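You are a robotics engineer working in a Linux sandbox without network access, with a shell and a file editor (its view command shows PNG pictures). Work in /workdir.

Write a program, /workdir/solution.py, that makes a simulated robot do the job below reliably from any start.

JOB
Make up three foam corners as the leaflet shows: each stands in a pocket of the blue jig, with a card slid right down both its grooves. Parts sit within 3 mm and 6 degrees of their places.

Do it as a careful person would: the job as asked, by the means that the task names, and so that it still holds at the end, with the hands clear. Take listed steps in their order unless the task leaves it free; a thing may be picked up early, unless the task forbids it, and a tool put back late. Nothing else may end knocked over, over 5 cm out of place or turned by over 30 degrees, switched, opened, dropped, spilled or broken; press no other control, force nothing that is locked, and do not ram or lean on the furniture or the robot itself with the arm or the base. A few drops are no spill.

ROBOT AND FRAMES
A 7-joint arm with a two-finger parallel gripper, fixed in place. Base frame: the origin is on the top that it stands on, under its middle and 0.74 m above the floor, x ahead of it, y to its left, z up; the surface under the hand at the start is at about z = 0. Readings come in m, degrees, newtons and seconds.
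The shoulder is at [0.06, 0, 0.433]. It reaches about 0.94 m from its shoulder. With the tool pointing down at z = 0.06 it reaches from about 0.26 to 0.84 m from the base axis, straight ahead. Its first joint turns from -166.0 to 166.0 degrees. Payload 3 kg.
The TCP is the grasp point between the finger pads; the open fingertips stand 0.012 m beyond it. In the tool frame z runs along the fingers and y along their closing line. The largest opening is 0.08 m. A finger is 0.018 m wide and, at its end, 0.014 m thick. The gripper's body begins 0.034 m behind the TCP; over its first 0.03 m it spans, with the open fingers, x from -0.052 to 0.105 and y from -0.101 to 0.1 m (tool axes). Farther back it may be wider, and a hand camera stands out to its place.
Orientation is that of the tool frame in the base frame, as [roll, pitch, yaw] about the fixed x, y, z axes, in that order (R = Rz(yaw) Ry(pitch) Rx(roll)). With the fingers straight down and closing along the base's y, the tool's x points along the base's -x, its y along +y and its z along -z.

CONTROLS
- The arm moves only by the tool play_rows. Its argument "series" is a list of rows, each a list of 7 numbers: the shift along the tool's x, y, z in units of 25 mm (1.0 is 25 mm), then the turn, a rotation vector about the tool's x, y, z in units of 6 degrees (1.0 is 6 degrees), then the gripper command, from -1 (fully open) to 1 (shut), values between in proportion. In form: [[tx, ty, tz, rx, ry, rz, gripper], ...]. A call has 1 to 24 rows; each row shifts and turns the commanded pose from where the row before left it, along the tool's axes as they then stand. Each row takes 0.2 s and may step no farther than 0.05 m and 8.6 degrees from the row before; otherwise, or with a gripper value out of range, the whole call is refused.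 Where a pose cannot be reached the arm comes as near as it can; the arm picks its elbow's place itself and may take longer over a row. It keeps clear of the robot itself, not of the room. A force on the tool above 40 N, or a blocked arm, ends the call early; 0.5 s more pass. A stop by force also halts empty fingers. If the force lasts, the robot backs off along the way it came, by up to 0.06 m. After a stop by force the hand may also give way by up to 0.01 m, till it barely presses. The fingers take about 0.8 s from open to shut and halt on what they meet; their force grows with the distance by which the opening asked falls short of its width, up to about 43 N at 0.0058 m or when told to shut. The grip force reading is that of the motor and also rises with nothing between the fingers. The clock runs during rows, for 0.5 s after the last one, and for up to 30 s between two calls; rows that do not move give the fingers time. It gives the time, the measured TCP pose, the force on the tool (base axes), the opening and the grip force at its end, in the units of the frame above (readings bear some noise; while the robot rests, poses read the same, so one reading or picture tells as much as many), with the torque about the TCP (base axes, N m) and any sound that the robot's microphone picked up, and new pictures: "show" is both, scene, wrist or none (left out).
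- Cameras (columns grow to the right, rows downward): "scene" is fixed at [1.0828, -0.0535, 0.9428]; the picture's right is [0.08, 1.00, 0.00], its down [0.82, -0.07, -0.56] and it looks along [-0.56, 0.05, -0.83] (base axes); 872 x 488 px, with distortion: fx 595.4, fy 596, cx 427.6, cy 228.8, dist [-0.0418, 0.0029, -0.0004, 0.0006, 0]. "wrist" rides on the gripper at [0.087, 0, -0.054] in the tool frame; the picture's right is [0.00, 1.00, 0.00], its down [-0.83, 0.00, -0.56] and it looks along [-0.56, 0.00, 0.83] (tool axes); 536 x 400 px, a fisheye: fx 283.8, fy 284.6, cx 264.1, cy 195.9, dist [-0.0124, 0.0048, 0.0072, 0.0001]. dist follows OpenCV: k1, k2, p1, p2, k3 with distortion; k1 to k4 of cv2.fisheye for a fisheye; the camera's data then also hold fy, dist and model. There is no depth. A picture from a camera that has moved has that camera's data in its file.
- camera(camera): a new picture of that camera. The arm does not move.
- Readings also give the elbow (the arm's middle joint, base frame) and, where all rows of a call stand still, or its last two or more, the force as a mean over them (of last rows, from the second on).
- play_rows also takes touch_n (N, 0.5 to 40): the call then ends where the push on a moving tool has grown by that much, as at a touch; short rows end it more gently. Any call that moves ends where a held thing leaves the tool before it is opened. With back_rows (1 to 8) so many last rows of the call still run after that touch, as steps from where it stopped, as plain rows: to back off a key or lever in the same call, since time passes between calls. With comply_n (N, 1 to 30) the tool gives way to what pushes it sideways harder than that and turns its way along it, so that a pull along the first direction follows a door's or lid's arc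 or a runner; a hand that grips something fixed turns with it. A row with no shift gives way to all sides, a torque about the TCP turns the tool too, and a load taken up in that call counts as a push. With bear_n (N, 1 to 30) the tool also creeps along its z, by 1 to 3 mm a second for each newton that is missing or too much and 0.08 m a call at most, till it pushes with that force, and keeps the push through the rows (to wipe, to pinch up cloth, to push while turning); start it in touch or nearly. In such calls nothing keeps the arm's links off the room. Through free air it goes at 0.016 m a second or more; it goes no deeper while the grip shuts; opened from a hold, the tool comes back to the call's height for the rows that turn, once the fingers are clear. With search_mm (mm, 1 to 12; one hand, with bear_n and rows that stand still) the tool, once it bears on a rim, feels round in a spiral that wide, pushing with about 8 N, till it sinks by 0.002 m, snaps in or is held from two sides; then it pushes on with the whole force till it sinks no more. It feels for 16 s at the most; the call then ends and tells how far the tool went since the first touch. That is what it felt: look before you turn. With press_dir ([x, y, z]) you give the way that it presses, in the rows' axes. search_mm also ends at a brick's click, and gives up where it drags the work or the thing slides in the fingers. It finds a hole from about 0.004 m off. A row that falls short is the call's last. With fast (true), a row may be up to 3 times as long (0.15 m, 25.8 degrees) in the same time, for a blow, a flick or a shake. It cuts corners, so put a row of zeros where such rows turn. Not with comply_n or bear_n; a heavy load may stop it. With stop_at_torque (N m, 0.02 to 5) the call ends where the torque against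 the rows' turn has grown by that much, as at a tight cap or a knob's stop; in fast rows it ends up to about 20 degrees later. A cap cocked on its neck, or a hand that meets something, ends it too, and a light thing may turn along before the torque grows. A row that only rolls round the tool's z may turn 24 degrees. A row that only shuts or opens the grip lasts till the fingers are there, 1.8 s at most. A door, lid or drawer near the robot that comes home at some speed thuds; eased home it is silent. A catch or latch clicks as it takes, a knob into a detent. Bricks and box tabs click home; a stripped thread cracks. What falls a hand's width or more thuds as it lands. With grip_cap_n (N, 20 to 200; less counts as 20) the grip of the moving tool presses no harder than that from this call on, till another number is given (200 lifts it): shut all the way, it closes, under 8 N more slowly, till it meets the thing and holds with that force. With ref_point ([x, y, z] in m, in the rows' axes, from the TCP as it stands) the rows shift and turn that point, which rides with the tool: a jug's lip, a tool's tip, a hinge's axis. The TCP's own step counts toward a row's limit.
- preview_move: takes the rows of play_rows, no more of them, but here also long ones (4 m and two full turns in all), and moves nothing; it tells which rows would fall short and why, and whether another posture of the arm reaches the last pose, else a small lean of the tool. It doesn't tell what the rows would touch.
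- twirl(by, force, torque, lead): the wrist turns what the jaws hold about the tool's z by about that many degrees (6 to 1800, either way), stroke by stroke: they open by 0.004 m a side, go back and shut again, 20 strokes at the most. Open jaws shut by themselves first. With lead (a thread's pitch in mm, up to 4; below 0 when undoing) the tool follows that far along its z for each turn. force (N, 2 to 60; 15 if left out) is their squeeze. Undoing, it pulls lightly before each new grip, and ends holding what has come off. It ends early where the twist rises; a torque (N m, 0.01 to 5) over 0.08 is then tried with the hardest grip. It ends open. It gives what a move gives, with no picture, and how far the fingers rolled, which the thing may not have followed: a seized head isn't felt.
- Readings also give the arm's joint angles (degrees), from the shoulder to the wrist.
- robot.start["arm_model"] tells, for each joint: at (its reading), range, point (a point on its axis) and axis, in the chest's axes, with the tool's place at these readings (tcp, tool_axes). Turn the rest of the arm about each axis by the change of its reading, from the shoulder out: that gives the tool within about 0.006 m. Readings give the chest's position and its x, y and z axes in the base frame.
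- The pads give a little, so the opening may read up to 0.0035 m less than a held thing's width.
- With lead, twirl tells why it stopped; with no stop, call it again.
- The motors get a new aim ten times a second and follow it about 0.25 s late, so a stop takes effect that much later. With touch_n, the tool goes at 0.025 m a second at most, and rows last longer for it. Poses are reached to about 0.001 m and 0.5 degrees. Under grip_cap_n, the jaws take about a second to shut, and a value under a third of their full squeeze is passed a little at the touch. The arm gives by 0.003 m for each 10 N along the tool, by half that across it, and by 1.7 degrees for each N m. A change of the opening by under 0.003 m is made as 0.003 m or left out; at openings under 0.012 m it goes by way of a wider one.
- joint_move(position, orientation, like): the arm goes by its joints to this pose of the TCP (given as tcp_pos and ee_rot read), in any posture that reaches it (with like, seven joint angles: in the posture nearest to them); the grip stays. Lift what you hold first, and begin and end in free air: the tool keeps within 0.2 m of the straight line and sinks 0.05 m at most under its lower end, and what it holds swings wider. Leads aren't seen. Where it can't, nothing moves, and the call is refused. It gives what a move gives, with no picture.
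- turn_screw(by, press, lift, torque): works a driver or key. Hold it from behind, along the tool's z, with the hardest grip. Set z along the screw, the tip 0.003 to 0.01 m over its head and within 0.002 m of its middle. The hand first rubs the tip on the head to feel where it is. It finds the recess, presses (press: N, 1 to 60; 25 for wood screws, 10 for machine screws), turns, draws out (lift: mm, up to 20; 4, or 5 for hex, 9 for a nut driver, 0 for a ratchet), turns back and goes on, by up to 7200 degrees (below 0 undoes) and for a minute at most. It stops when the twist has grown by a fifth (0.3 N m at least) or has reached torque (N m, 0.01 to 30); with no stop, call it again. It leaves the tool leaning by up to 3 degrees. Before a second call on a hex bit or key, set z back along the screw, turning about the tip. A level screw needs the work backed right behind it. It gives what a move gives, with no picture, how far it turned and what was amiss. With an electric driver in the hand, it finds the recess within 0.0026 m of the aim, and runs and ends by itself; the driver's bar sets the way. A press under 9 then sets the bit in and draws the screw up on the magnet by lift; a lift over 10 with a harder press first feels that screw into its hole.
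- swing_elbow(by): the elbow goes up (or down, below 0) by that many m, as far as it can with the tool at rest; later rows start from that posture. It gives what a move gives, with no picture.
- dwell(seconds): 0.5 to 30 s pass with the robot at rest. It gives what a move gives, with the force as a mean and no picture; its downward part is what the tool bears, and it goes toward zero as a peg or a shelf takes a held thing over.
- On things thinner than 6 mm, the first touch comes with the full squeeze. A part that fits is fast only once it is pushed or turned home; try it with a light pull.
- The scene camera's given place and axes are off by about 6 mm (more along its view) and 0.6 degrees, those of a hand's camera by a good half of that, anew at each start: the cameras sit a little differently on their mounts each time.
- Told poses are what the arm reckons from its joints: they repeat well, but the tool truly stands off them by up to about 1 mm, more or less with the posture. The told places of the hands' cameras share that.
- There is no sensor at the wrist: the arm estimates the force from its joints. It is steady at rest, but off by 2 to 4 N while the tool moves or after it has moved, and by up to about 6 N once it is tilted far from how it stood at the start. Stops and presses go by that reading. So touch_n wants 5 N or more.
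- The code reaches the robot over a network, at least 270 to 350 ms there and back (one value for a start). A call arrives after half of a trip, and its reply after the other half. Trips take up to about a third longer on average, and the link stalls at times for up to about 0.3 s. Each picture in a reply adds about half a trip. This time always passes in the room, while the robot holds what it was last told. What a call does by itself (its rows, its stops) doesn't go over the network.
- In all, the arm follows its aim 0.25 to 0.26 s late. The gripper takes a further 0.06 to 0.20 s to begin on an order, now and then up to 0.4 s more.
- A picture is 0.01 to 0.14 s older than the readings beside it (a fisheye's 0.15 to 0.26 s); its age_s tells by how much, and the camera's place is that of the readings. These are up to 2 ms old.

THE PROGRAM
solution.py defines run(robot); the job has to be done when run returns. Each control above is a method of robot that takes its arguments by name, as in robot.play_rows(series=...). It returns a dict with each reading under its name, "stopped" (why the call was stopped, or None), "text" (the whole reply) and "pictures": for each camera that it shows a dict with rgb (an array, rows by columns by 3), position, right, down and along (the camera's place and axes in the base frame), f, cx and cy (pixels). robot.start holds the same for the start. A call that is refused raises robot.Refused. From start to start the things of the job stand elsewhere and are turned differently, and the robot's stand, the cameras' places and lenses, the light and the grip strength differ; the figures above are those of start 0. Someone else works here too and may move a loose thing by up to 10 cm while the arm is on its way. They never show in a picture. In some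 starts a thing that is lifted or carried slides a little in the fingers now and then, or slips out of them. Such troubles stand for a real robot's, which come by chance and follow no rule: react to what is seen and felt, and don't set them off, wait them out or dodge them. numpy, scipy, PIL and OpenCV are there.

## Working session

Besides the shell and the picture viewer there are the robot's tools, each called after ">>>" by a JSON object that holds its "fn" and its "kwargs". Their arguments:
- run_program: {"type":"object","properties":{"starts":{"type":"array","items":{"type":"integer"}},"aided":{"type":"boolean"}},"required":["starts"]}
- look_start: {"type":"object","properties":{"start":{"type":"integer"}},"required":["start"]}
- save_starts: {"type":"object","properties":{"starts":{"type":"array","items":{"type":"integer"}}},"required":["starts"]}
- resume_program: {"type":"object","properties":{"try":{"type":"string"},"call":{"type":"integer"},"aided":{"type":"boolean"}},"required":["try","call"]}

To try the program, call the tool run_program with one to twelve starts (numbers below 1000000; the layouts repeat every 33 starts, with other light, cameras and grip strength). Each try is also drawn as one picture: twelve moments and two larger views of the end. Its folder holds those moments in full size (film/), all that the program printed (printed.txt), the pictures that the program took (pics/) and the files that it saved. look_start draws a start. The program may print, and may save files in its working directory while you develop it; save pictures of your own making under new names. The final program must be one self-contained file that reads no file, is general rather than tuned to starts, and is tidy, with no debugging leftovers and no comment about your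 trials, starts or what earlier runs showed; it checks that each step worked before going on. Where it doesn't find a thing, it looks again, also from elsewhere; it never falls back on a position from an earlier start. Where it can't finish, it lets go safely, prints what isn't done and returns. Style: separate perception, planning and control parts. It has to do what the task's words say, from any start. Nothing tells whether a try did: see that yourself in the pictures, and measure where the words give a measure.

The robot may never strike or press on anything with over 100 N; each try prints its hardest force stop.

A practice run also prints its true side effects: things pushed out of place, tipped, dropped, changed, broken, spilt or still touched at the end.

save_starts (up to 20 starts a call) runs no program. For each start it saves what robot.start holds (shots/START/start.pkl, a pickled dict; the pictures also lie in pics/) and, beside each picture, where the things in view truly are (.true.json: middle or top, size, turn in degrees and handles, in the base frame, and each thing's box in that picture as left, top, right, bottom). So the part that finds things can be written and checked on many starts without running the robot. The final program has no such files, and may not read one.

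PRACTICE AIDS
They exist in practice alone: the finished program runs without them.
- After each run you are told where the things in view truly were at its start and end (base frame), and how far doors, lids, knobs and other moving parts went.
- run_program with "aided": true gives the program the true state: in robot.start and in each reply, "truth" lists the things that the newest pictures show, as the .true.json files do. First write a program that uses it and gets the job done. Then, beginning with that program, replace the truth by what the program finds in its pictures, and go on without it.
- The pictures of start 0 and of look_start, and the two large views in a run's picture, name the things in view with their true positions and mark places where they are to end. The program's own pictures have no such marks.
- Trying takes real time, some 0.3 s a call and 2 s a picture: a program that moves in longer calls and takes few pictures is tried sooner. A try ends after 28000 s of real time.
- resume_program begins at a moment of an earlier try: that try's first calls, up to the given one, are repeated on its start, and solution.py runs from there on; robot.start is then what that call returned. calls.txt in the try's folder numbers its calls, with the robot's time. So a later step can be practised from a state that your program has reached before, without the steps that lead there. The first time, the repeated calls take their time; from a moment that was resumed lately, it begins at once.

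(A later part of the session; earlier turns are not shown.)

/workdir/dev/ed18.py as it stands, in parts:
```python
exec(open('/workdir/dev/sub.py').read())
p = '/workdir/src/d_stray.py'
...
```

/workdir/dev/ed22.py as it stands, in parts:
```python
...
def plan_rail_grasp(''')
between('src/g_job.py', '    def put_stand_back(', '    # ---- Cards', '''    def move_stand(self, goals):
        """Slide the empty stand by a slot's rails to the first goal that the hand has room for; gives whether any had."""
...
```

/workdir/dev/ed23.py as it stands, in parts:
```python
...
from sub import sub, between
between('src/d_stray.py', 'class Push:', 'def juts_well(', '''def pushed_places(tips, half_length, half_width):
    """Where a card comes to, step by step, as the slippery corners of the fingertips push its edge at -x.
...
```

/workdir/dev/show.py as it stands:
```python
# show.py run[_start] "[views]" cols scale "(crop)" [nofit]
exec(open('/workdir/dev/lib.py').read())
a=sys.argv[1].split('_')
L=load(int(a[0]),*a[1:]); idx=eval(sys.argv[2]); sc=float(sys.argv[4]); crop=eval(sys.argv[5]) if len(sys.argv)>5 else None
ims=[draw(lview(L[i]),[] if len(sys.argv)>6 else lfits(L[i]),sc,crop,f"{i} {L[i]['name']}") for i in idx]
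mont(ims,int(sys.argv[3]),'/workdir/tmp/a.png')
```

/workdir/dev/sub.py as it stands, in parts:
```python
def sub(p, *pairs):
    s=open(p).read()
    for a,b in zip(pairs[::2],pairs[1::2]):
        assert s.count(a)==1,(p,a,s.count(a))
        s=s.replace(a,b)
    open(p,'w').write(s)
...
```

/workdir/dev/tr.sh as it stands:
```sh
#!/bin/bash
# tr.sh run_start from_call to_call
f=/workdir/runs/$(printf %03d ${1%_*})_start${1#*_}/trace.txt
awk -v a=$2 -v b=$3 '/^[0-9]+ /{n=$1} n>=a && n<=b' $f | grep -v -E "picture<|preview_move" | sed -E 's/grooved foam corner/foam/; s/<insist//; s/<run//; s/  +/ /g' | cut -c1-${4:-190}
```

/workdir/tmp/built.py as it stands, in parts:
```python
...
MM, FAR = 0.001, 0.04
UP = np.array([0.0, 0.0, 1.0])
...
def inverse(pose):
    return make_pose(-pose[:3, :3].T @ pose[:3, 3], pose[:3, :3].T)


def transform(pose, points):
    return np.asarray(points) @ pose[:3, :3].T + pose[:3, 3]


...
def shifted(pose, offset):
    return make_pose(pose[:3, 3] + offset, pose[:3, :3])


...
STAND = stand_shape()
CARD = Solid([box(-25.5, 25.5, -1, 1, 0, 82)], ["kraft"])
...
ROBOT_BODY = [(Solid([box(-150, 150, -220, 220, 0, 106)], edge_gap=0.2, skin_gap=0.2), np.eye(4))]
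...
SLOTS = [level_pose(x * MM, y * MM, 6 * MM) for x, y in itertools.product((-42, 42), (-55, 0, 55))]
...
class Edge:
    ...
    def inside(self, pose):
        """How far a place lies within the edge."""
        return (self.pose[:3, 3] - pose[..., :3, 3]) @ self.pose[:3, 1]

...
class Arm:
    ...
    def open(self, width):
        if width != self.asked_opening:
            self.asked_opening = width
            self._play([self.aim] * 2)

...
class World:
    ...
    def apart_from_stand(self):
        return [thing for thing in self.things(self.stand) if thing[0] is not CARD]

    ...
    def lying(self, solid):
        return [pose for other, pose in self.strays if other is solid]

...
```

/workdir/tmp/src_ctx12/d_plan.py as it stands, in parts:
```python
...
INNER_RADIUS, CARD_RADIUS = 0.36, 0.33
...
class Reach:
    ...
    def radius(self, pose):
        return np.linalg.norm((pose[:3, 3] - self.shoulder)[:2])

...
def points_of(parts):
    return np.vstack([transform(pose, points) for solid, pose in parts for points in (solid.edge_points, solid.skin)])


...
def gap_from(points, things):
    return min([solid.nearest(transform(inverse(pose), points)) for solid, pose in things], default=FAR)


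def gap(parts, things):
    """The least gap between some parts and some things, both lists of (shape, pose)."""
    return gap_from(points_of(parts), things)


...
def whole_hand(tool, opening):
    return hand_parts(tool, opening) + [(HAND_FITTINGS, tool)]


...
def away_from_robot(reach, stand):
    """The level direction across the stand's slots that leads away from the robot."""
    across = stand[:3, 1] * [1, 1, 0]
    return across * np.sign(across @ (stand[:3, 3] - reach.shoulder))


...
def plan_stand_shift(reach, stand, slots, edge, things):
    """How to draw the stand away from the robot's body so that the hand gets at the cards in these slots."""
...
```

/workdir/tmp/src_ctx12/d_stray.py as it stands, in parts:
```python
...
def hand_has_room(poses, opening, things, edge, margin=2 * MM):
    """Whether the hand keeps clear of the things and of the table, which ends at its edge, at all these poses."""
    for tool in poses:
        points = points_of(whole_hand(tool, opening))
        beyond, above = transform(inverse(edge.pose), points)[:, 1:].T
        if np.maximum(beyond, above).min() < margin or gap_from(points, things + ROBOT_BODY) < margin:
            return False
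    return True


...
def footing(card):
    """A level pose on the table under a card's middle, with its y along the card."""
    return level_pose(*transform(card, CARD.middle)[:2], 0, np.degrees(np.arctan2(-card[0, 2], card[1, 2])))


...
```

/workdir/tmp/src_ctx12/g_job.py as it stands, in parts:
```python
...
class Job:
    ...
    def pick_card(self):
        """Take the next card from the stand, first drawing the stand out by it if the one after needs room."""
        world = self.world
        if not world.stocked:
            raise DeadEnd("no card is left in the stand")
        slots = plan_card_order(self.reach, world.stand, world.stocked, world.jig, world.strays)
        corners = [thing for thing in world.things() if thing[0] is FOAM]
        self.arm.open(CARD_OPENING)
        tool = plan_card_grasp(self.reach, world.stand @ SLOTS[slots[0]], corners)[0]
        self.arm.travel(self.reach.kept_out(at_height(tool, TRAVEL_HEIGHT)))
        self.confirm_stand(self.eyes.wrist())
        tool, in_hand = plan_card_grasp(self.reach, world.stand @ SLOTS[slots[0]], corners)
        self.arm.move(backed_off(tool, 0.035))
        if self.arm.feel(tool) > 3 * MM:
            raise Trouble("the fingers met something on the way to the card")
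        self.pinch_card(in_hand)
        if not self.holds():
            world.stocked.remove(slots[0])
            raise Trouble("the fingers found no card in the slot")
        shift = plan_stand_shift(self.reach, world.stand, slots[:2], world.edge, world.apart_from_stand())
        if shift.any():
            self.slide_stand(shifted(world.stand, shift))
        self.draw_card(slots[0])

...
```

View /workdir/tmp/a.png

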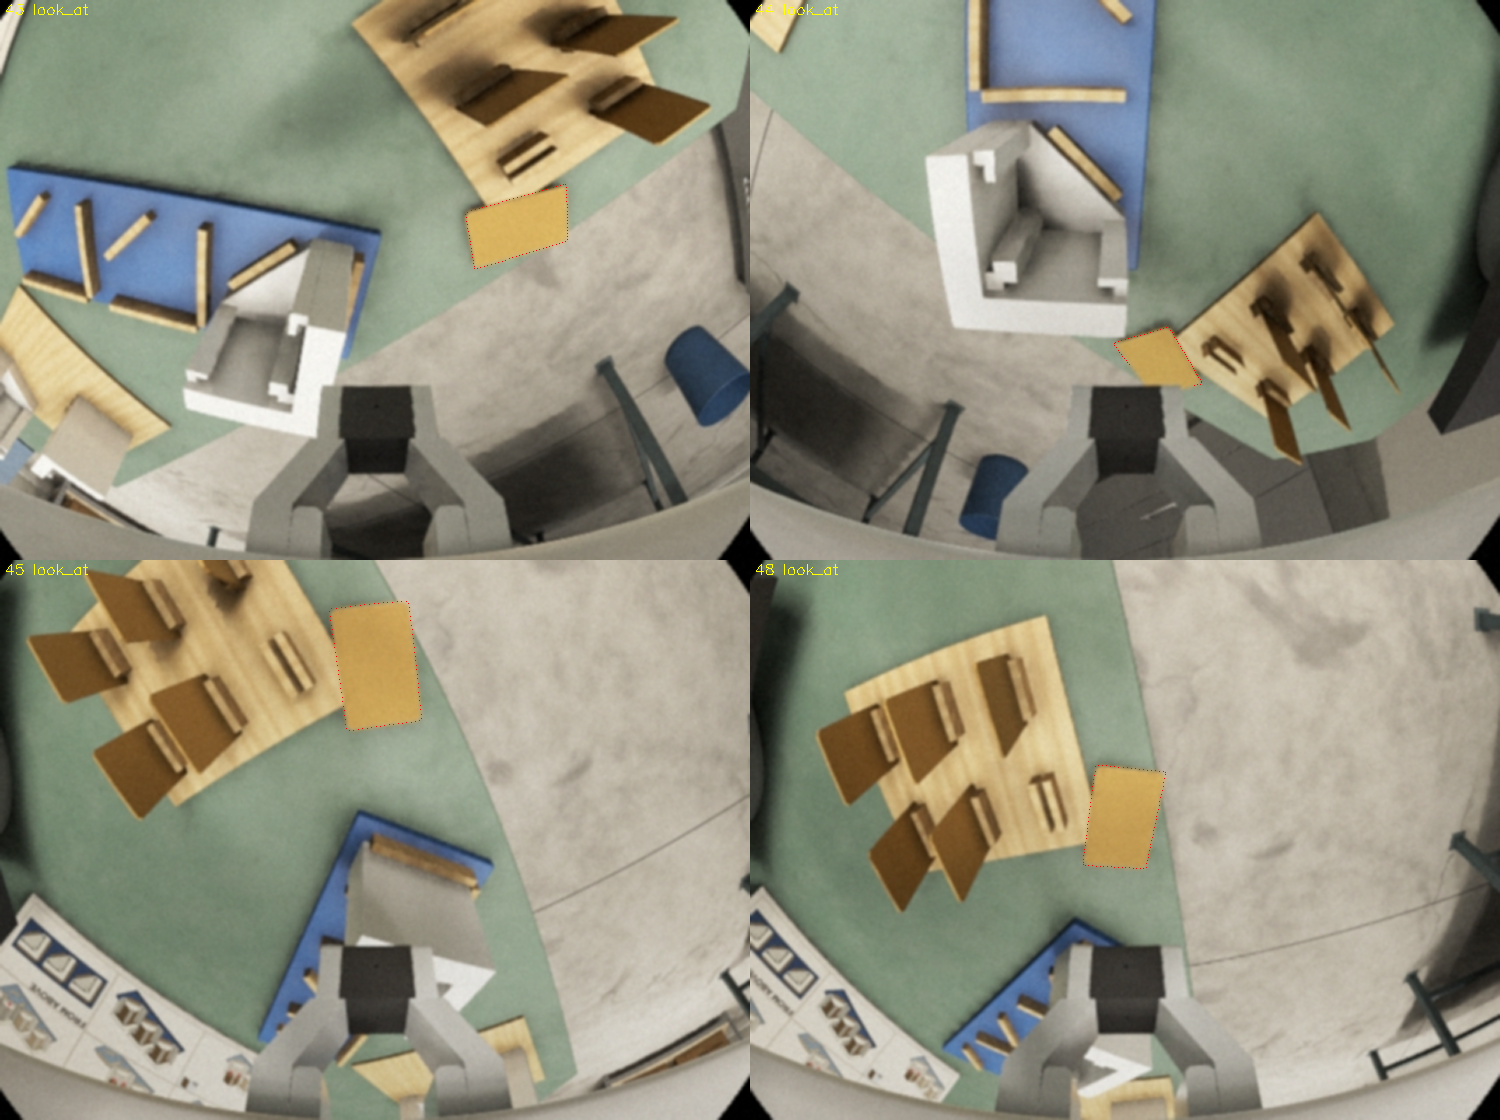

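```bash
cd /workdir && cat src/d_plan.py
```

```text
# ======================================================================================
# Planning
# ======================================================================================

HAND_DOWN = np.diag([-1.0, 1.0, -1.0])
TRAVEL_HEIGHT, CARRY_HEIGHT, SWING_HEIGHT, SEARCH_HEIGHT, OVER_LEAFLET = 0.19, 0.225, 0.26, 0.32, 0.36
INNER_RADIUS, CARD_RADIUS = 0.36, 0.33
CARD_GRIP_DEPTHS = 8 * MM, 5 * MM, 2 * MM
FOAM_OPENING, CARD_OPENING, RAIL_OPENING, RAIL_GRIP = 46 * MM, 22 * MM, 30 * MM, 22 * MM
LEAST_SPARE, MOST_LEAN, WIDEST_BEARING = 3 * MM, 56, 105
LEVEL, STANDING, TUMBLED = 3, 8, 35


class Reach:
    """What the arm can reach, from the arm's own model."""

    def __init__(self, start):
        model = start["arm_model"]
        points, along = np.array(model["point"]), np.array(model["tool_axes"])[2]
        self.shoulder = np.array(start["chest position"]) + points[0] @ np.array(start["chest axes"])
        self.upper_arm, self.forearm = np.linalg.norm([points[3] - points[0], points[4] - points[3]], axis=1)
        self.stretch = self.upper_arm + self.forearm
        self.least_bend = model["range"][5][0] + angle_between(points[4] - points[3], model["axis"][4])
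        hand = np.array(model["tcp"]) - points[4]
        self.hand_length = abs(hand @ along)
        self.wrist_offset = np.sqrt(hand @ hand - self.hand_length ** 2)
        self.roll_range = -np.array(model["range"][6])[::-1]

    def spare(self, tool):
        """How much farther the arm could stretch at this pose of the tool."""
        back = self.shoulder - (tool[:3, 3] - self.hand_length * tool[:3, 2])
        height = back @ tool[:3, 2]
        return self.stretch - np.hypot(height, np.linalg.norm(back - height * tool[:3, 2]) - self.wrist_offset)

    def radius(self, pose):
        return np.linalg.norm((pose[:3, 3] - self.shoulder)[:2])

    def bearing(self, position):
        return np.degrees(np.arctan2(position[1] - self.shoulder[1], position[0] - self.shoulder[0]))

    def outward(self, pose):
        return unit((pose[:3, 3] - self.shoulder) * [1, 1, 0])

    def at_radius(self, tool, radius):
        return shifted(tool, self.outward(tool) * (radius - self.radius(tool)))

    def kept_out(self, tool, radius=INNER_RADIUS):
        """The pose, moved away from the robot's body if it lies inside the radius."""
        return self.at_radius(tool, max(radius, self.radius(tool)))

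    def within(self, tool):
        """The pose, drawn in towards the robot as far as the arm needs to reach it."""
        while self.spare(tool) < LEAST_SPARE and self.radius(tool) > INNER_RADIUS:
            tool = self.at_radius(tool, self.radius(tool) - 3 * MM)
        return tool

    def split(self, tool):
        """A tool's turn as its lean from straight down and its heading, counted as the last joint counts it."""
        axis = np.cross(-UP, tool[:3, 2])
        lean = axis / max(np.linalg.norm(axis), 1e-12) * angle_between(-UP, tool[:3, 2])
        upright = make_pose(axes=Rotation.from_rotvec(-lean, degrees=True).as_matrix() @ tool[:3, :3] @ HAND_DOWN)
        middle = self.roll_range.mean() + self.bearing(tool[:3, 3])
        return lean, middle + (yaw_of(upright) - middle + 180) % 360 - 180

    def roll_spare(self, tool):
        """About how many degrees the last joint stands from its nearer stop."""
        roll = self.split(tool)[1] - self.bearing(tool[:3, 3])
        return min(roll - self.roll_range[0], self.roll_range[1] - roll)

    def bend_spare(self, tool):
        """About how many degrees farther the hand could lean outwards at its wrist, with the elbow up."""
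        outward = self.outward(tool)
        lean = np.arcsin(tool[:3, 2] @ outward)
        wrist = (tool[:3, 3] - self.shoulder - self.hand_length * tool[:3, 2]
                 - self.wrist_offset * (np.cos(lean) * outward + np.sin(lean) * UP))
        span = np.linalg.norm(wrist)
        corner = np.arccos(min(1, (span ** 2 + self.forearm ** 2 - self.upper_arm ** 2) / (2 * span * self.forearm)))
        return angle_between(wrist, -UP) - np.degrees(corner + lean) - self.least_bend

    def allows(self, poses, stretch=LEAST_SPARE, roll=15):
        """Whether the arm can take all these poses of the tool with so much to spare."""
        return all(self.spare(tool) > stretch and self.roll_spare(tool) > roll and self.bend_spare(tool) > roll / 3
                   for tool in poses)

    def upright_place(self, tool):
        """The pose, moved to where the upper arm stands nearly upright, so that its roll hardly swings the hand."""
        return shifted(self.at_radius(at_height(tool, 0.4), 0.6), self.hand_length * (tool[:3, 2] + UP))

    def plain_posture(self, tool):
        """Rough joint angles for a pose, with the elbow straight up."""
        bearing = self.bearing(tool[:3, 3])
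        return np.array([bearing, 10, 0, 110, 0, 60, bearing - self.split(tool)[1]])

    def path(self, start, goal, stride, turn_stride=8.0):
        """Poses along the straight line, the hand turning the way round that keeps its last joint in range."""
        (lean0, yaw0), (lean1, yaw1) = self.split(start), self.split(goal)
        if apart(start, goal)[1] < 20:
            yaw1 = yaw0 + (yaw1 - yaw0 + 180) % 360 - 180
        swing = np.hypot(np.linalg.norm(lean1 - lean0), yaw1 - yaw0) * 1.1
        count = int(max(1, np.ceil(apart(start, goal)[0] / stride), np.ceil(swing / turn_stride)))
        least = min(self.radius(start), self.radius(goal), INNER_RADIUS) - MM

        def pose_at(part):
            lean = Rotation.from_rotvec(lean0 + part * (lean1 - lean0), degrees=True).as_matrix()
            axes = lean @ turn(UP, yaw0 + part * (yaw1 - yaw0)) @ HAND_DOWN
            return self.kept_out(make_pose(start[:3, 3] + part * (goal[:3, 3] - start[:3, 3]), axes), least)

        for count in range(count, 10 * count):
            poses = [pose_at(part) for part in np.arange(1, count + 1) / count]
            if max(np.linalg.norm((a - b)[:3, 3]) for a, b in zip(poses, [start] + poses)) < 1.15 * stride:
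                break
        return poses


def backed_off(tool, distance):
    return tool @ make_pose((0, 0, -distance))


def at_height(pose, height):
    return shifted(pose, (height - pose[2, 3]) * UP)


def viewpoint(reach, mount, target, heading, height, slope=60):
    """A pose of the tool at a height from which the hand's camera looks down a slope at a point, along a heading."""
    natural = np.degrees(np.arcsin(mount[2, 2]))
    outward = heading + (reach.bearing(target) - heading + 180) % 360 - 180
    options = itertools.product(np.linspace(heading, outward, 7), range(slope, 14, -7), (0, 20, -20, 40, -40))
    for way, tilt, pan in sorted(options, key=lambda o: abs(o[0] - heading) - 2 * o[1] + abs(o[2]) / 3):
        upright = turn(UP, way + pan) @ HAND_DOWN
        axes = turn(upright[:, 1], tilt - natural) @ upright
        sight, tool = turn(UP, -pan) @ axes @ mount[:3, 2], make_pose(target - axes @ mount[:3, 3], axes)
        tool = reach.kept_out(shifted(tool, sight * (height - tool[2, 3]) / sight[2]))
        if reach.allows([tool], 0.015) and abs(reach.bearing(tool[:3, 3])) < WIDEST_BEARING:
            return tool
    raise Trouble("that place is too far away to look at")


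def points_of(parts):
    return np.vstack([transform(pose, points) for solid, pose in parts for points in (solid.edge_points, solid.skin)])


def tall(things):
    return [thing for thing in things if thing[0] not in (JIG, STAND)]


def gap_from(points, things):
    return min([solid.nearest(transform(inverse(pose), points)) for solid, pose in things], default=FAR)


def gap(parts, things):
    """The least gap between some parts and some things, both lists of (shape, pose)."""
    return gap_from(points_of(parts), things)


def lowest(solid, pose):
    return transform(pose, solid.corners)[:, 2].min()


def clearance(parts, things):
    """The least gap between some parts and the things or the table."""
    return min(gap(parts, things), *(lowest(*part) - 6 * MM for part in parts))


def whole_hand(tool, opening):
    return hand_parts(tool, opening) + [(HAND_FITTINGS, tool)]


def plan_crossing(reach, start, goal, height, obstacles):
    """Where the hand rises to and comes down from between two poses: at a height, or higher to clear obstacles."""
    for level in (height, OVER_LEAFLET):
        ends = [reach.within(reach.kept_out(at_height(pose, max(level, pose[2, 3])))) for pose in (start, goal)]
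        if all(gap(whole_hand(pose, FOAM_OPENING), obstacles) > 0 for pose in reach.path(*ends, 0.05, 20)):
            break
    return ends


class Grasp:
    """A pinch on a corner's wall, or on its end with the lip. With a skew the corner swings square to the pads."""

    def __init__(self, wall, side, along, depth, pitch, skew=0):
        self.wall, self.skew, self.width = wall, skew, WALL if along < LIP_BEGINS else WALL_AND_LIP
        way = WALL_WAYS[wall]
        point = APEX_FOOT + along * way + self.width / 2 * WALL_WAYS[1 - wall] + (FOAM_HEIGHT - depth) * UP
        closing = np.cross(-UP, side * way)
        axes = turn(closing, side * pitch) @ np.c_[side * way, closing, -UP]
        self.tool = make_pose(point, turn(way, skew) @ axes)
        self.held = inverse(make_pose(point, axes))
        self.cost = abs(pitch) + 2.5 * abs(skew) + 0.4 * abs(along - 56 * MM) / MM + 3 * (side < 0)
        self.upright = abs(pitch) <= 10


TOP_GRASPS = sorted((Grasp(*choice) for choice in itertools.product(
    (0, 1), (1, -1), np.array([49, 56, 63]) * MM, [11 * MM], range(-45, 46, 5), range(-40, 41, 5))), key=lambda g: g.cost)
END_GRASPS = [Grasp(wall, side, 83 * MM, depth, -pitch) for pitch in (45, 36, 54, 90, 70, 110, 135, 126, 144)
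              for wall, side, depth in itertools.product((0, 1), (-1, 1), (20 * MM, 50 * MM))]
NIPS = [Grasp(wall, side, along * MM, depth * MM, -pitch, skew)
        for along, depth in ((83, 12), (90, 8), (93, 6), (96, 4)) for skew in (0, 10, -10, 20, -20)
        for wall, side, pitch in itertools.product((0, 1), (1, -1), (35, 45, 54))]
STANCES = [np.eye(4)] + [make_pose(45 * MM * UP, turn(np.cross(way, UP), 90)) @ make_pose(-FOAM.middle)
                         for way in WALL_WAYS]


def grasp_fits(reach, grasp, foam, things):
    tool = foam @ grasp.tool
    if lean_of(tool) > MOST_LEAN or not reach.allows([tool], 0, 20):
        return False
    way_in = [backed_off(tool, d) for d in (0, 0.012, 0.024)]
    return (all(clearance(whole_hand(pose, FOAM_OPENING), [(FOAM, foam)]) > 2 * MM for pose in way_in)
            and clearance(whole_hand(foam @ inverse(grasp.held), grasp.width + 3 * MM), [(FOAM, foam)]) > 1 * MM
            and all(clearance(whole_hand(pose, FOAM_OPENING), things) > 4 * MM for pose in way_in[::2]))


def can_seat(reach, tool, things):
    """Whether the tool can take this pose to stand a corner in the jig."""
    return lean_of(tool) < 27.5 and reach.allows([tool], 0.015) and gap(whole_hand(tool, FOAM_OPENING), things) > 2 * MM


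def plan_grasp(reach, foam, seat, things):
    """The best grasp of a corner's top, if possible one that serves to stand it in its seat too; None if there is none."""
    best = None
    for grasp in TOP_GRASPS:
        if best and grasp.cost >= best[0]:
            break
        tool, placing = foam @ grasp.tool, seat @ inverse(grasp.held)
        if reach.spare(tool) < LEAST_SPARE:
            continue
        direct = grasp.upright and reach.allows([placing], 0.02, 20)
        strain = np.interp(reach.spare(tool), (0, 0.01, 0.02), (25, 5, 0))
        cost = grasp.cost + strain + 0.2 * max(0, 70 - reach.roll_spare(tool))
        cramp = 0.2 * max(0, 70 - reach.roll_spare(placing)) + 0.5 * max(0, 0.34 - reach.radius(placing)) / MM
        cost += min(cramp, 29) if direct else 30
        if (not best or cost < best[0]) and grasp_fits(reach, grasp, foam, things):
            best = cost, grasp


def plan_tug(reach, foam, nip, things):
    """The shift that draws a corner nearer to the robot and leaves it and the hand the most room."""
    def room(shift):
        parts = [(FOAM, foam), *whole_hand(foam @ nip.tool, FOAM_OPENING)]
        return min(gap(placed(make_pose(shift), parts), tall(things)), 0.01)

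    return max((-length * turn(UP, yaw) @ reach.outward(foam)
                for length in (0.06, 0.04) for yaw in (0, 25, -25, 45, -45)), key=room)


def resting_places(reach, foam, held, landmarks, edge, things):
    """Free places within easy reach, near the landmarks, where a held corner can be put down to be taken anew.

    It is stood upright if the hand can lean that far, and else laid on a wall, crosswise to the arm.
    """
    stance = next(stance for stance in STANCES if lean_of(stance @ inverse(held)) < MOST_LEAN or stance is STANCES[-1])
    bounds, middle = [pose[:3, 3] for pose in landmarks], transform(foam, FOAM.middle)
    options = []
    for x, y in middle[:2] + np.array(list(itertools.product(np.arange(-0.4, 0.41, 0.025), repeat=2))):
        spot = level_pose(x, y, 6 * MM)
        outside = max(0, -depth_within(bounds, spot[:3, 3]))
        if outside < 0.1 and 0.42 < reach.radius(spot) < 0.76 and edge.inside(spot) > 0.07:
            options += [(np.hypot(*(middle[:2] - (x, y))) + 2 * outside + abs(swing) * MM, spot, swing)
                        for swing in range(-180, 180, 30)]
    for _, spot, swing in sorted(options, key=lambda option: option[0]):
        place = spot @ level_pose(0, 0, 0, yaw_of(foam @ inverse(stance)) + swing) @ stance
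        tool = place @ inverse(held)
        if (reach.allows([tool], 0.02, 20) and abs(place[:3, 2] @ reach.outward(place)) < 0.6
                and gap([(FOAM, place)], things) > 25 * MM and clearance(whole_hand(tool, FOAM_OPENING), things) > 6 * MM):
            yield place


def plan_low_route(reach, start, goal, held, things):
    """Poses of the tool that carry a corner round the tall things; they end short of the goal where that can't be.

    The corner keeps to the stretch of table between the jig and the corners, where nothing else stands.
    """
    load = [(FOAM, start @ held), (FOAM, goal @ held)]
    bounds = np.vstack([transform(pose, solid.corners) for solid, pose in things + load if solid in (FOAM, JIG)])
    points = transform(inverse(start), points_of([load[0], *whole_hand(start, WALL)])[::5])

    def room(poses):
        return min(gap_from(transform(pose, points), tall(things)) for pose in poses)

    def free(first, last):
        poses = reach.path(first, last, 15 * MM)
        return (all(depth_within(bounds, transform(pose @ held, FOAM.middle)) > 0.02 for pose in poses)
                and all(reach.spare(pose) > 0 for pose in poses) and all(room([pose]) > least for pose in poses))

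    least = min(12 * MM, room([start, goal]) - MM)
    shifts = [np.zeros(3)] + [turn(UP, yaw)[:, 0] * length for length in (0.06, 0.12) for yaw in range(0, 360, 30)]
    outs, ins = ([pose for pose in (shifted(end, shift) for shift in shifts) if free(end, pose)] for end in (start, goal))
    routes = sorted(itertools.product(outs, ins),
                    key=lambda route: sum(apart(*leg)[0] for leg in zip((start, *route), (*route, goal))))
    for route in routes[:60]:
        if free(*route):
            return [*route, goal]
    return [min(outs + [start], key=lambda pose: apart(pose, goal)[0])]


def away_from_robot(reach, stand):
    """The level direction across the stand's slots that leads away from the robot."""
    across = stand[:3, 1] * [1, 1, 0]
    return across * np.sign(across @ (stand[:3, 3] - reach.shoulder))


def plan_card_order(reach, stand, slots, jig, strays):
    """Slots in the order to use them: those clear of stray things first, the outer line first, the jig's side first."""
    def rank(slot):
        card = stand @ SLOTS[slot]
        parts = [(CARD, card), *hand_parts(card @ inverse(card_in_hand(CARD_GRIP_DEPTHS[0])), CARD_OPENING)]
        return (gap(parts, strays) < MM, -round(SLOTS[slot][:3, 3] @ away, 3),
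                apart(card, jig)[0])

    away = stand[:3, :3].T @ away_from_robot(reach, stand)
    return sorted(slots, key=rank)


def plan_stand_shift(reach, stand, slots, edge, things):
    """How to draw the stand away from the robot's body so that the hand gets at the cards in these slots."""
    def innermost(shift):
        return min(reach.radius(shifted(stand, shift * away) @ SLOTS[slot]) for slot in slots)

    shift, away = 0.0, away_from_robot(reach, stand)
    if innermost(shift) < CARD_RADIUS - 0.015:
        while (innermost(shift) < CARD_RADIUS and edge.inside(shifted(stand, shift * away)) > 0.07
               and gap([(STAND, shifted(stand, (shift + 5 * MM) * away))], things) > 4 * MM):
            shift += 5 * MM
    return shift * away


def roomier_places(reach, stand, jig, edge, things):
    """Free places for the stand, farther from the jig and the robot's body; the roomiest first."""
    def room(place):
        return min(reach.radius(place), 0.42) + apart(place, jig)[0]

    places = [shifted(stand, length * turn(UP, yaw)[:, 0]) for length in (0.06, 0.1) for yaw in range(0, 360, 20)]
    return sorted((place for place in places if edge.margin(place) > 0.1 and room(place) > room(stand) + 0.02
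                   and gap([(STAND, place)], things + ROBOT_BODY) > 5 * MM), key=room, reverse=True)


def plan_rail_grasp(reach, stand, goal, things, strays):
    """The pose of the tool that pinches a slot's rails and has room to slide the stand; None if there is none."""
    options = []
    for slot, flip in itertools.product(SLOTS, (0, 180)):
        grip = at_height(slot, RAIL_GRIP) @ make_pose(axes=turn(UP, flip) @ HAND_DOWN)
        way = [stand @ step_pose(part * step_between(stand, goal)) @ grip for part in np.linspace(0, 1, 5)]
        room = min(gap(whole_hand(pose, RAIL_OPENING), things + ROBOT_BODY) for pose in way)
        roll = min(map(reach.roll_spare, way))
        if room > 5 * MM and roll > 15 and gap(whole_hand(way[0], RAIL_OPENING), strays) > 3 * MM:
            options.append((3 * min(room, 0.015) + reach.radius(way[-1]) + 1e-4 * roll, way[0]))
    return max(options, key=lambda option: option[0])[1] if options else None


def card_in_hand(depth, slant=0):
    """A card in the tool's frame, its x towards the camera, pinched so far below its top, or aslant at a corner."""
    axes = turn([0, 1, 0], -slant) @ np.diag([1.0, -1.0, -1.0])
    return inverse(make_pose((-17 * MM * min(slant / 45, 1), 0, CARD_HEIGHT - depth), axes))


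def plan_card_grasp(reach, card, things):
    """The pose of the tool that pinches a card's top, and the card in the tool's frame."""
    options = []
    for flip, depth in itertools.product((0, 180), CARD_GRIP_DEPTHS):
        held = card_in_hand(depth)
        tool = card @ level_pose(0, 0, 0, flip) @ inverse(held)
        room = min(gap(whole_hand(tool, CARD_OPENING), things), 3 * MM)
        options.append((20 * room / MM + depth / MM + 0.2 * min(reach.roll_spare(tool), 90), tool, held))
    return max(options, key=lambda option: option[0])[1:]
```

```bash
cd /workdir && dev/tr.sh 54_22 275 286 200; dev/tr.sh 54_22 311 320 200; python3 dev/show.py 54_22 "[54,55,56,65,66,67]" 3 1.0 None
```

```text
 VIEW 63 wrist
 find card stand (77.8 336.0 -1.3 y-178.8 t0.0) merit 0.72 err [ 0.8 0. -1.3] 0.2 5.9s
 find card stand (77.8 336.1 -1.3 y1.1 t0.0) merit 0.56 err [ 0.8 0.1 -1.3] 0.1 5.9s
Done card v3/56 0.90 [ 44. 405. 22.] t67 n28 
Done SIDE
Done scoop lean 44 slant 90
277 665s open<scoop_card<try_scoop n2 p[-31.4 348.2 320.1] r[-179.8, -4.1, -130.1] w28.0 F[-1.3, -0.6, 2.1] q[ 78 -24 27 158 19 47 40] 
278 670s move<travel<scoop_card n18 p[ 15.6 377.8 70.6] r[-141.5, -22.8, -54.0] w28.0 F[0.4, -0.7, -1.0] q[ 75 39 32 139 -86 64 50] 
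279 671s raise_elbow<travel<scoop_card n0 p[ 15.4 377.6 70.7] r[-141.5, -22.8, -54.0] w28.0 F[0.9, -1.1, 0.0] q[ 95 34 13 140 -79 52 48] out of reach, approached as far as the arm can: row 1
280 674s feel<scoop_card<try_scoop n8 p[ 36.4 381.8 50.1] r[-141.5, -22.8, -54.1] w28.0 F[-2.1, -0.2, 0.6] q[ 94 38 11 138 -84 51 50] 
281 677s move<scoop_card<try_scoop n10 p[ 48.8 394. 55.3] r[-141.5, -22.8, -54.0] w28.0 F[-0.4, -0.7, -0.2] q[ 92 37 10 137 -84 50 48] 
282 678s pinch<take<pinch_card n2 p[ 48.8 394.1 55.4] r[-141.5, -22.8, -54.0] w0.0 F[-0.5, -0.7, -0.2] q[ 92 37 10 137 -84 50 48] 
283 680s open<release<scoop_card n2 p[ 48.8 394.1 55.4] r[-141.5, -22.8, -54.0] w9.9 F[-0.3, -0.7, -0.2] q[ 92 37 10 137 -84 50 48] 
284 681s move<release<scoop_card n3 p[ 17.7 388.3 88.3] r[-141.5, -22.8, -54.0] w9.9 F[1.4, -0.7, -0.5] q[ 95 32 13 140 -77 52 45] 
Setback: the fingers missed the stray card.
285 683s move<withdraw n4 p[ 17.8 388.5 127.7] r[-141.5, -22.8, -54.1] w9.9 F[-1.4, -0.9, -1.5] q[ 93 24 15 143 -73 53 40] 
286 684s move<travel<withdraw n4 p[ 18.3 387.9 225.5] r[-141.6, -22.7, -54.0] w9.9 F[-1.4, -0.9, -2.9] q[ 91 6 20 149 -60 54 26] 
 VIEW 70 wrist
 locate card stand (76.6 335.7 -0.2 y-178.8 t0.0) merit 0.75 moved [ 0. 0.2 -0.2] [ 0. -0. 0.] err [-0.4 -0.3 -0.2] 0.2
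 locate card stand (76.6 335.7 -0.2 y-178.8 t0.0) merit 0.74 moved [ 0. 0.2 -0.2] [ 0. -0. 0.] err [-0.4 -0.3 -0.2] 0.2
Done card v3/70 0.90 [ 57. 424. 15.] t95 n26 
Done SIDE
Done scoop lean 20 slant 90
313 758s open<scoop_card<try_scoop n2 p[ 7.2 473.3 209.5] r[-180.0, -4.2, -171.2] w28.0 F[1.7, -1.2, 0.6] q[ 78 12 17 142 1 26 85] 
314 764s move<travel<scoop_card n24 p[ 20.1 420.4 61.3] r[-160.6, -4.9, -37.4] w28.0 F[0.3, -0.4, -1.0] q[ 86 34 6 137 -101 19 46] 
315 766s feel<scoop_card<try_scoop n8 p[ 27.7 426.7 34. ] r[-160.6, -4.9, -37.4] w28.0 F[0.8, -0.3, -0.1] q[ 86 40 5 132 -106 19 50] 
316 770s move<scoop_card<try_scoop n14 p[ 42. 447.3 41.9] r[-160.6, -4.9, -37.4] w28.0 F[-0.7, -2.0, 0.7] q[ 85 39 4 131 -102 18 44] 
317 772s pinch<take<pinch_card n2 p[ 41.7 446.4 42.1] r[-160.6, -4.9, -37.4] w0.0 F[-0.5, -0.8, 0.4] q[ 85 39 4 131 -102 18 44] 
318 773s open<release<scoop_card n2 p[ 41.7 446.3 42. ] r[-160.6, -4.9, -37.4] w9.9 F[-0.5, -0.9, 0.5] q[ 85 39 4 131 -102 18 44] 
319 774s move<release<scoop_card n3 p[ 29.8 436.9 84.8] r[-160.6, -4.9, -37.4] w9.9 F[-1.0, -1.6, -0.8] q[ 85 31 5 137 -94 18 38] 
Setback: the fingers missed the stray card.
320 776s move<withdraw n5 p[ 29.4 436.5 124.1] r[-160.7, -4.9, -37.4] w9.9 F[1.6, 0.4, -1.7] q[ 83 24 7 142 -86 18 29] 
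```

View /workdir/tmp/a.png

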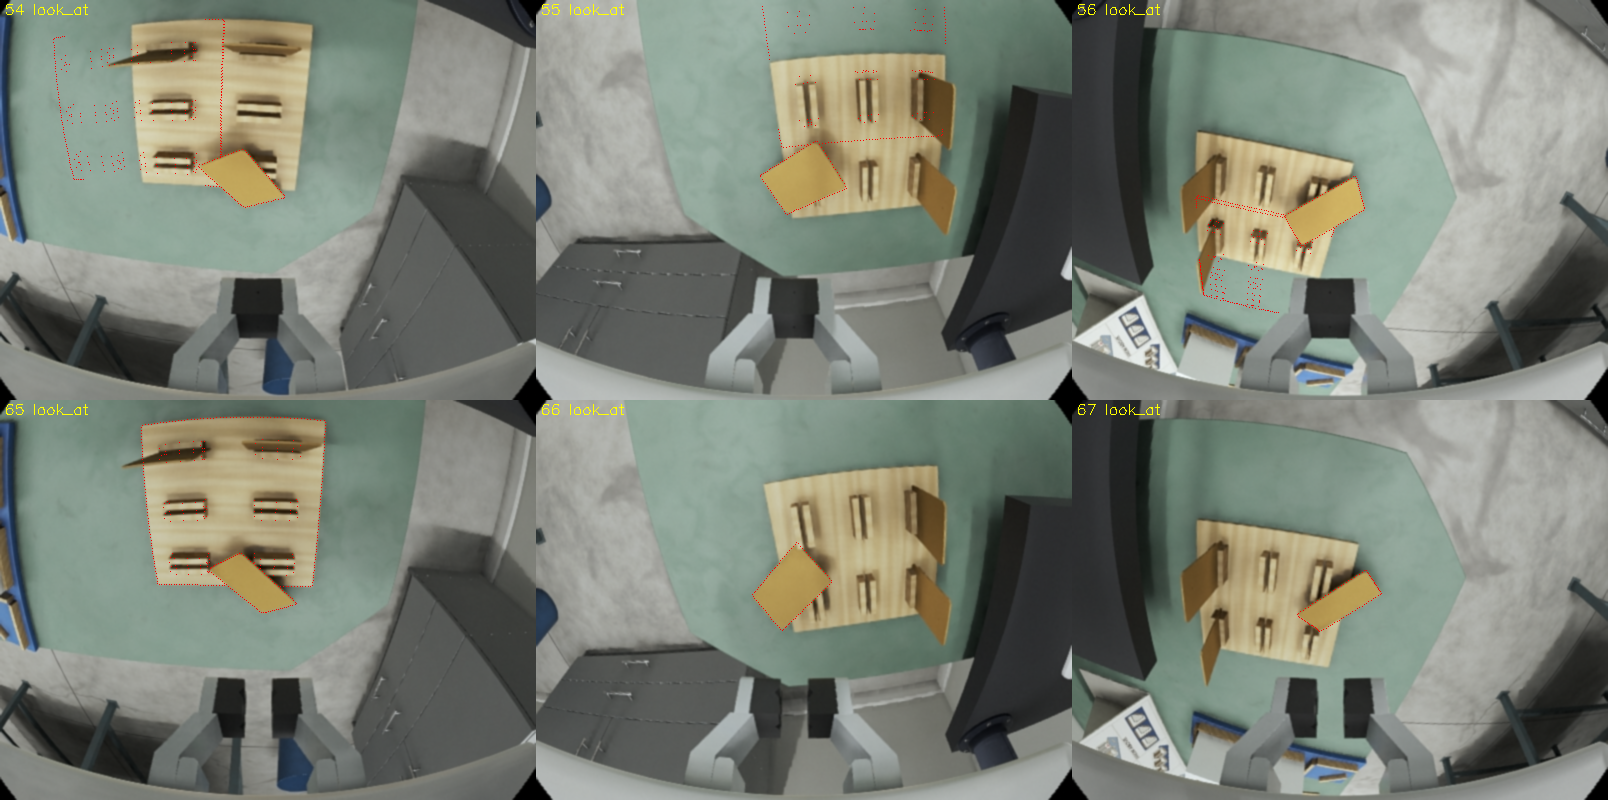

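```bash
cd /workdir && cat dev/sub.py && cat > tmp/ed24.py <<'EOF'
exec(open('/workdir/dev/sub.py').read())
sub('src/d_stray.py', '''    for tool in poses:
        points = points_of(whole_hand(tool, opening))
        beyond, above = transform(inverse(edge.pose), points)[:, 1:].T
        if np.maximum(beyond, above).min() < margin or gap_from(points, things + ROBOT_BODY) < margin:
            return False
    return True
''', '''    rims = np.reshape([transform(pose, CARD.edge_points) for solid, pose in things if solid is CARD], (-1, 3))
    for tool in poses:
        hand = whole_hand(tool, opening)
        points = points_of(hand)
        beyond, above = transform(inverse(edge.pose), points)[:, 1:].T
        if (np.maximum(beyond, above).min() < margin or gap_from(points, things + ROBOT_BODY) < margin
                or gap_from(rims, hand) < margin):
            return False
    return True
''')
sub('src/d_plan.py', '''def plan_stand_shift(reach, stand, slots, edge, things):
    """How to draw the stand away from the robot's body so that the hand gets at the cards in these slots."""
    def innermost(shift):
        return min(reach.radius(shifted(stand, shift * away) @ SLOTS[slot]) for slot in slots)

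    shift, away = 0.0, away_from_robot(reach, stand)
    if innermost(shift) < CARD_RADIUS - 0.015:
        while (innermost(shift) < CARD_RADIUS and edge.inside(shifted(stand, shift * away)) > 0.07
               and gap([(STAND, shifted(stand, (shift + 5 * MM) * away))], things) > 4 * MM):
            shift += 5 * MM
    return shift * away
''', '''def plan_stand_shift(reach, stand, slots, edge, things, stray_cards):
    """How to draw the stand away from the robot's body so that the hand gets at the cards in these slots.

    It stops before it meets a thing, comes near the table's edge or could sweep a stray card over that.
    """
    def innermost(shift):
        return min(reach.radius(shifted(stand, shift * away) @ SLOTS[slot]) for slot in slots)

    def is_safe(shift):
        moved = shifted(stand, shift * away)
        swept = [footing(card) for card in stray_cards
                 if gap_from(transform(card, CARD.edge_points) * [1, 1, 0] + MM * UP, [(STAND, moved)]) < MM]
        return (edge.inside(moved) > 0.065 and gap([(STAND, moved)], things) > 4 * MM
                and all(edge.inside(shifted(card, shift * away)) > 0.01 for card in swept))

    shift, away = 0.0, away_from_robot(reach, stand)
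    if innermost(shift) < CARD_RADIUS - 0.015:
        while innermost(shift) < CARD_RADIUS and is_safe(shift + 5 * MM):
            shift += 5 * MM
    return shift * away
''')
sub('src/g_job.py', '''        shift = plan_stand_shift(self.reach, world.stand, slots[:2], world.edge, world.apart_from_stand())
''', '''        shift = plan_stand_shift(self.reach, world.stand, slots[:2], world.edge, world.apart_from_stand(),
                                 world.lying(CARD))
''')
EOF
python3 tmp/ed24.py && dev/build.sh && cat dev/lib.py | head -50 && python3 dev/tnudge.py "[(54,18),(54,1),(54,22)]"
```

```text
def sub(p, *pairs):
    s=open(p).read()
    for a,b in zip(pairs[::2],pairs[1::2]):
        assert s.count(a)==1,(p,a,s.count(a))
        s=s.replace(a,b)
    open(p,'w').write(s)
def between(path, start, end, new):
    s=open(path).read(); i=s.index(start); j=s.index(end,i) if end else len(s)
    open(path,'w').write(s[:i]+new+s[j:])
2793 solution.py
import glob, os, json, pickle, sys
src=''.join(open(f).read() for f in sorted(glob.glob('/workdir/src/*.py')))
open('/workdir/tmp/built.py','w').write(src)
exec(compile(src,'/workdir/tmp/built.py','exec'))
sys.path.insert(0,'/workdir/dev')
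from mont import mont
IDS=sorted(int(x) for x in os.listdir('/workdir/shots') if os.path.exists(f'/workdir/shots/{x}/start.pkl'))
def shot(i): return pickle.load(open(f'/workdir/shots/{i}/start.pkl','rb'))
def truth(i,cam='scene'): return json.load(open(f'/workdir/shots/{i}/pics/000_{cam}.true.json'))['things']
SOL={'corner jig':JIG,'grooved foam corner':FOAM,'card stand':STAND,'kraft facing card':CARD}
def tpose(t): return level_pose(t['centre'][0],t['centre'][1],t['centre'][2]-t['size'][2]/2,t['yaw'])
def draw(view,items,scale=2,crop=None,label='',others=()):
    im=cv2.resize(np.clip(view.image,0,255).astype(np.uint8)[:,:,::-1],None,fx=scale,fy=scale,interpolation=cv2.INTER_CUBIC)
    for k,(s,p) in enumerate(items):
        for u in visible_edges(view,s,p,[o for j,o in enumerate(items) if j!=k]+list(others))[1]:
            cv2.circle(im,tuple(np.round((u+.5)*scale-.5).astype(int)),1 if scale>1.9 else 0,(0,0,255),-1)
    if crop: im=im[int(crop[1]*scale):int(crop[3]*scale),int(crop[0]*scale):int(crop[2]*scale)].copy()
    cv2.putText(im,str(label),(4,14),0,.5,(0,255,255),1)
    return im
np.set_printoptions(precision=2,suppress=True,linewidth=170)
def load(run, start=""):
    return pickle.load(open(glob.glob(f'/workdir/runs/{run:03d}_start{start if start != "" else "*"}/log.pkl')[0],'rb'))
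def lview(e):
    v=View(e['pic'],e['cast'],e['told'],e['error'],e['tool'],e['opening']); return v
def lfits(e): return [(SOL[f['name']],f['pose']) for f in e['fits']]
(54, 18, 45) [435. 159.   5.] n9 cards 5 ('z-3', 0.0, 80, 0) 0.2s
(54, 1, 48) [ 33. 375.  25.] n1 cards 5 ('z3', 0.0, 90, 0) 3.8s
(54, 1, 51) [-35. 364.   5.] n6 cards 5 ('z3', 0.0, 50, 0) 1.5s
(54, 1, 57) [-53. 351.   5.] n7 cards 5 ('z3', 0.0, 40, 0) 0.8s
(54, 1, 99) [-74. 382.   1.] n3 cards 5 ('z-3', 0.022, 83, 21) 1.0s
(54, 1, 102) [-82. 453.   1.] n3 cards 5 ('z0', 0.0, 35, 0) 1.0s
(54, 1, 105) [-60. 447.   1.] n3 cards 5 ('z-3', 0.022, 55, 0) 0.5s
(54, 22, 18) [217. 463.   1.] n1 cards 5 ('z-3', 0.0, 55, 0) 1.6s
(54, 22, 21) [175. 470.   1.] n0 cards 5 ('z-3', 0.0, 155, 0) 1.0s
(54, 22, 24) [ 37. 520.   1.] n1 cards 5 ('z-3', 0.0, 31, 0) 0.5s
(54, 22, 53) [165. 407.  21.] n26 cards 5 ('z3', 0.0, 140, 0) 0.3s
(54, 22, 67) [ 54. 415.  18.] n31 cards 5 ('z27', 0.0, 70, 0) 0.3s
(54, 22, 77) [ 56. 471.   4.] n6 cards 5 ('z-3', 0.0, 36, 0) 0.6s
(54, 22, 83) [ 36. 486.   1.] n1 cards 5 ('z-3', 0.0, 55, 0) 1.1s
(54, 22, 86) [ 62. 521.   1.] n3 cards 5 ('z-3', 0.022, 43, 18) 0.6s
```

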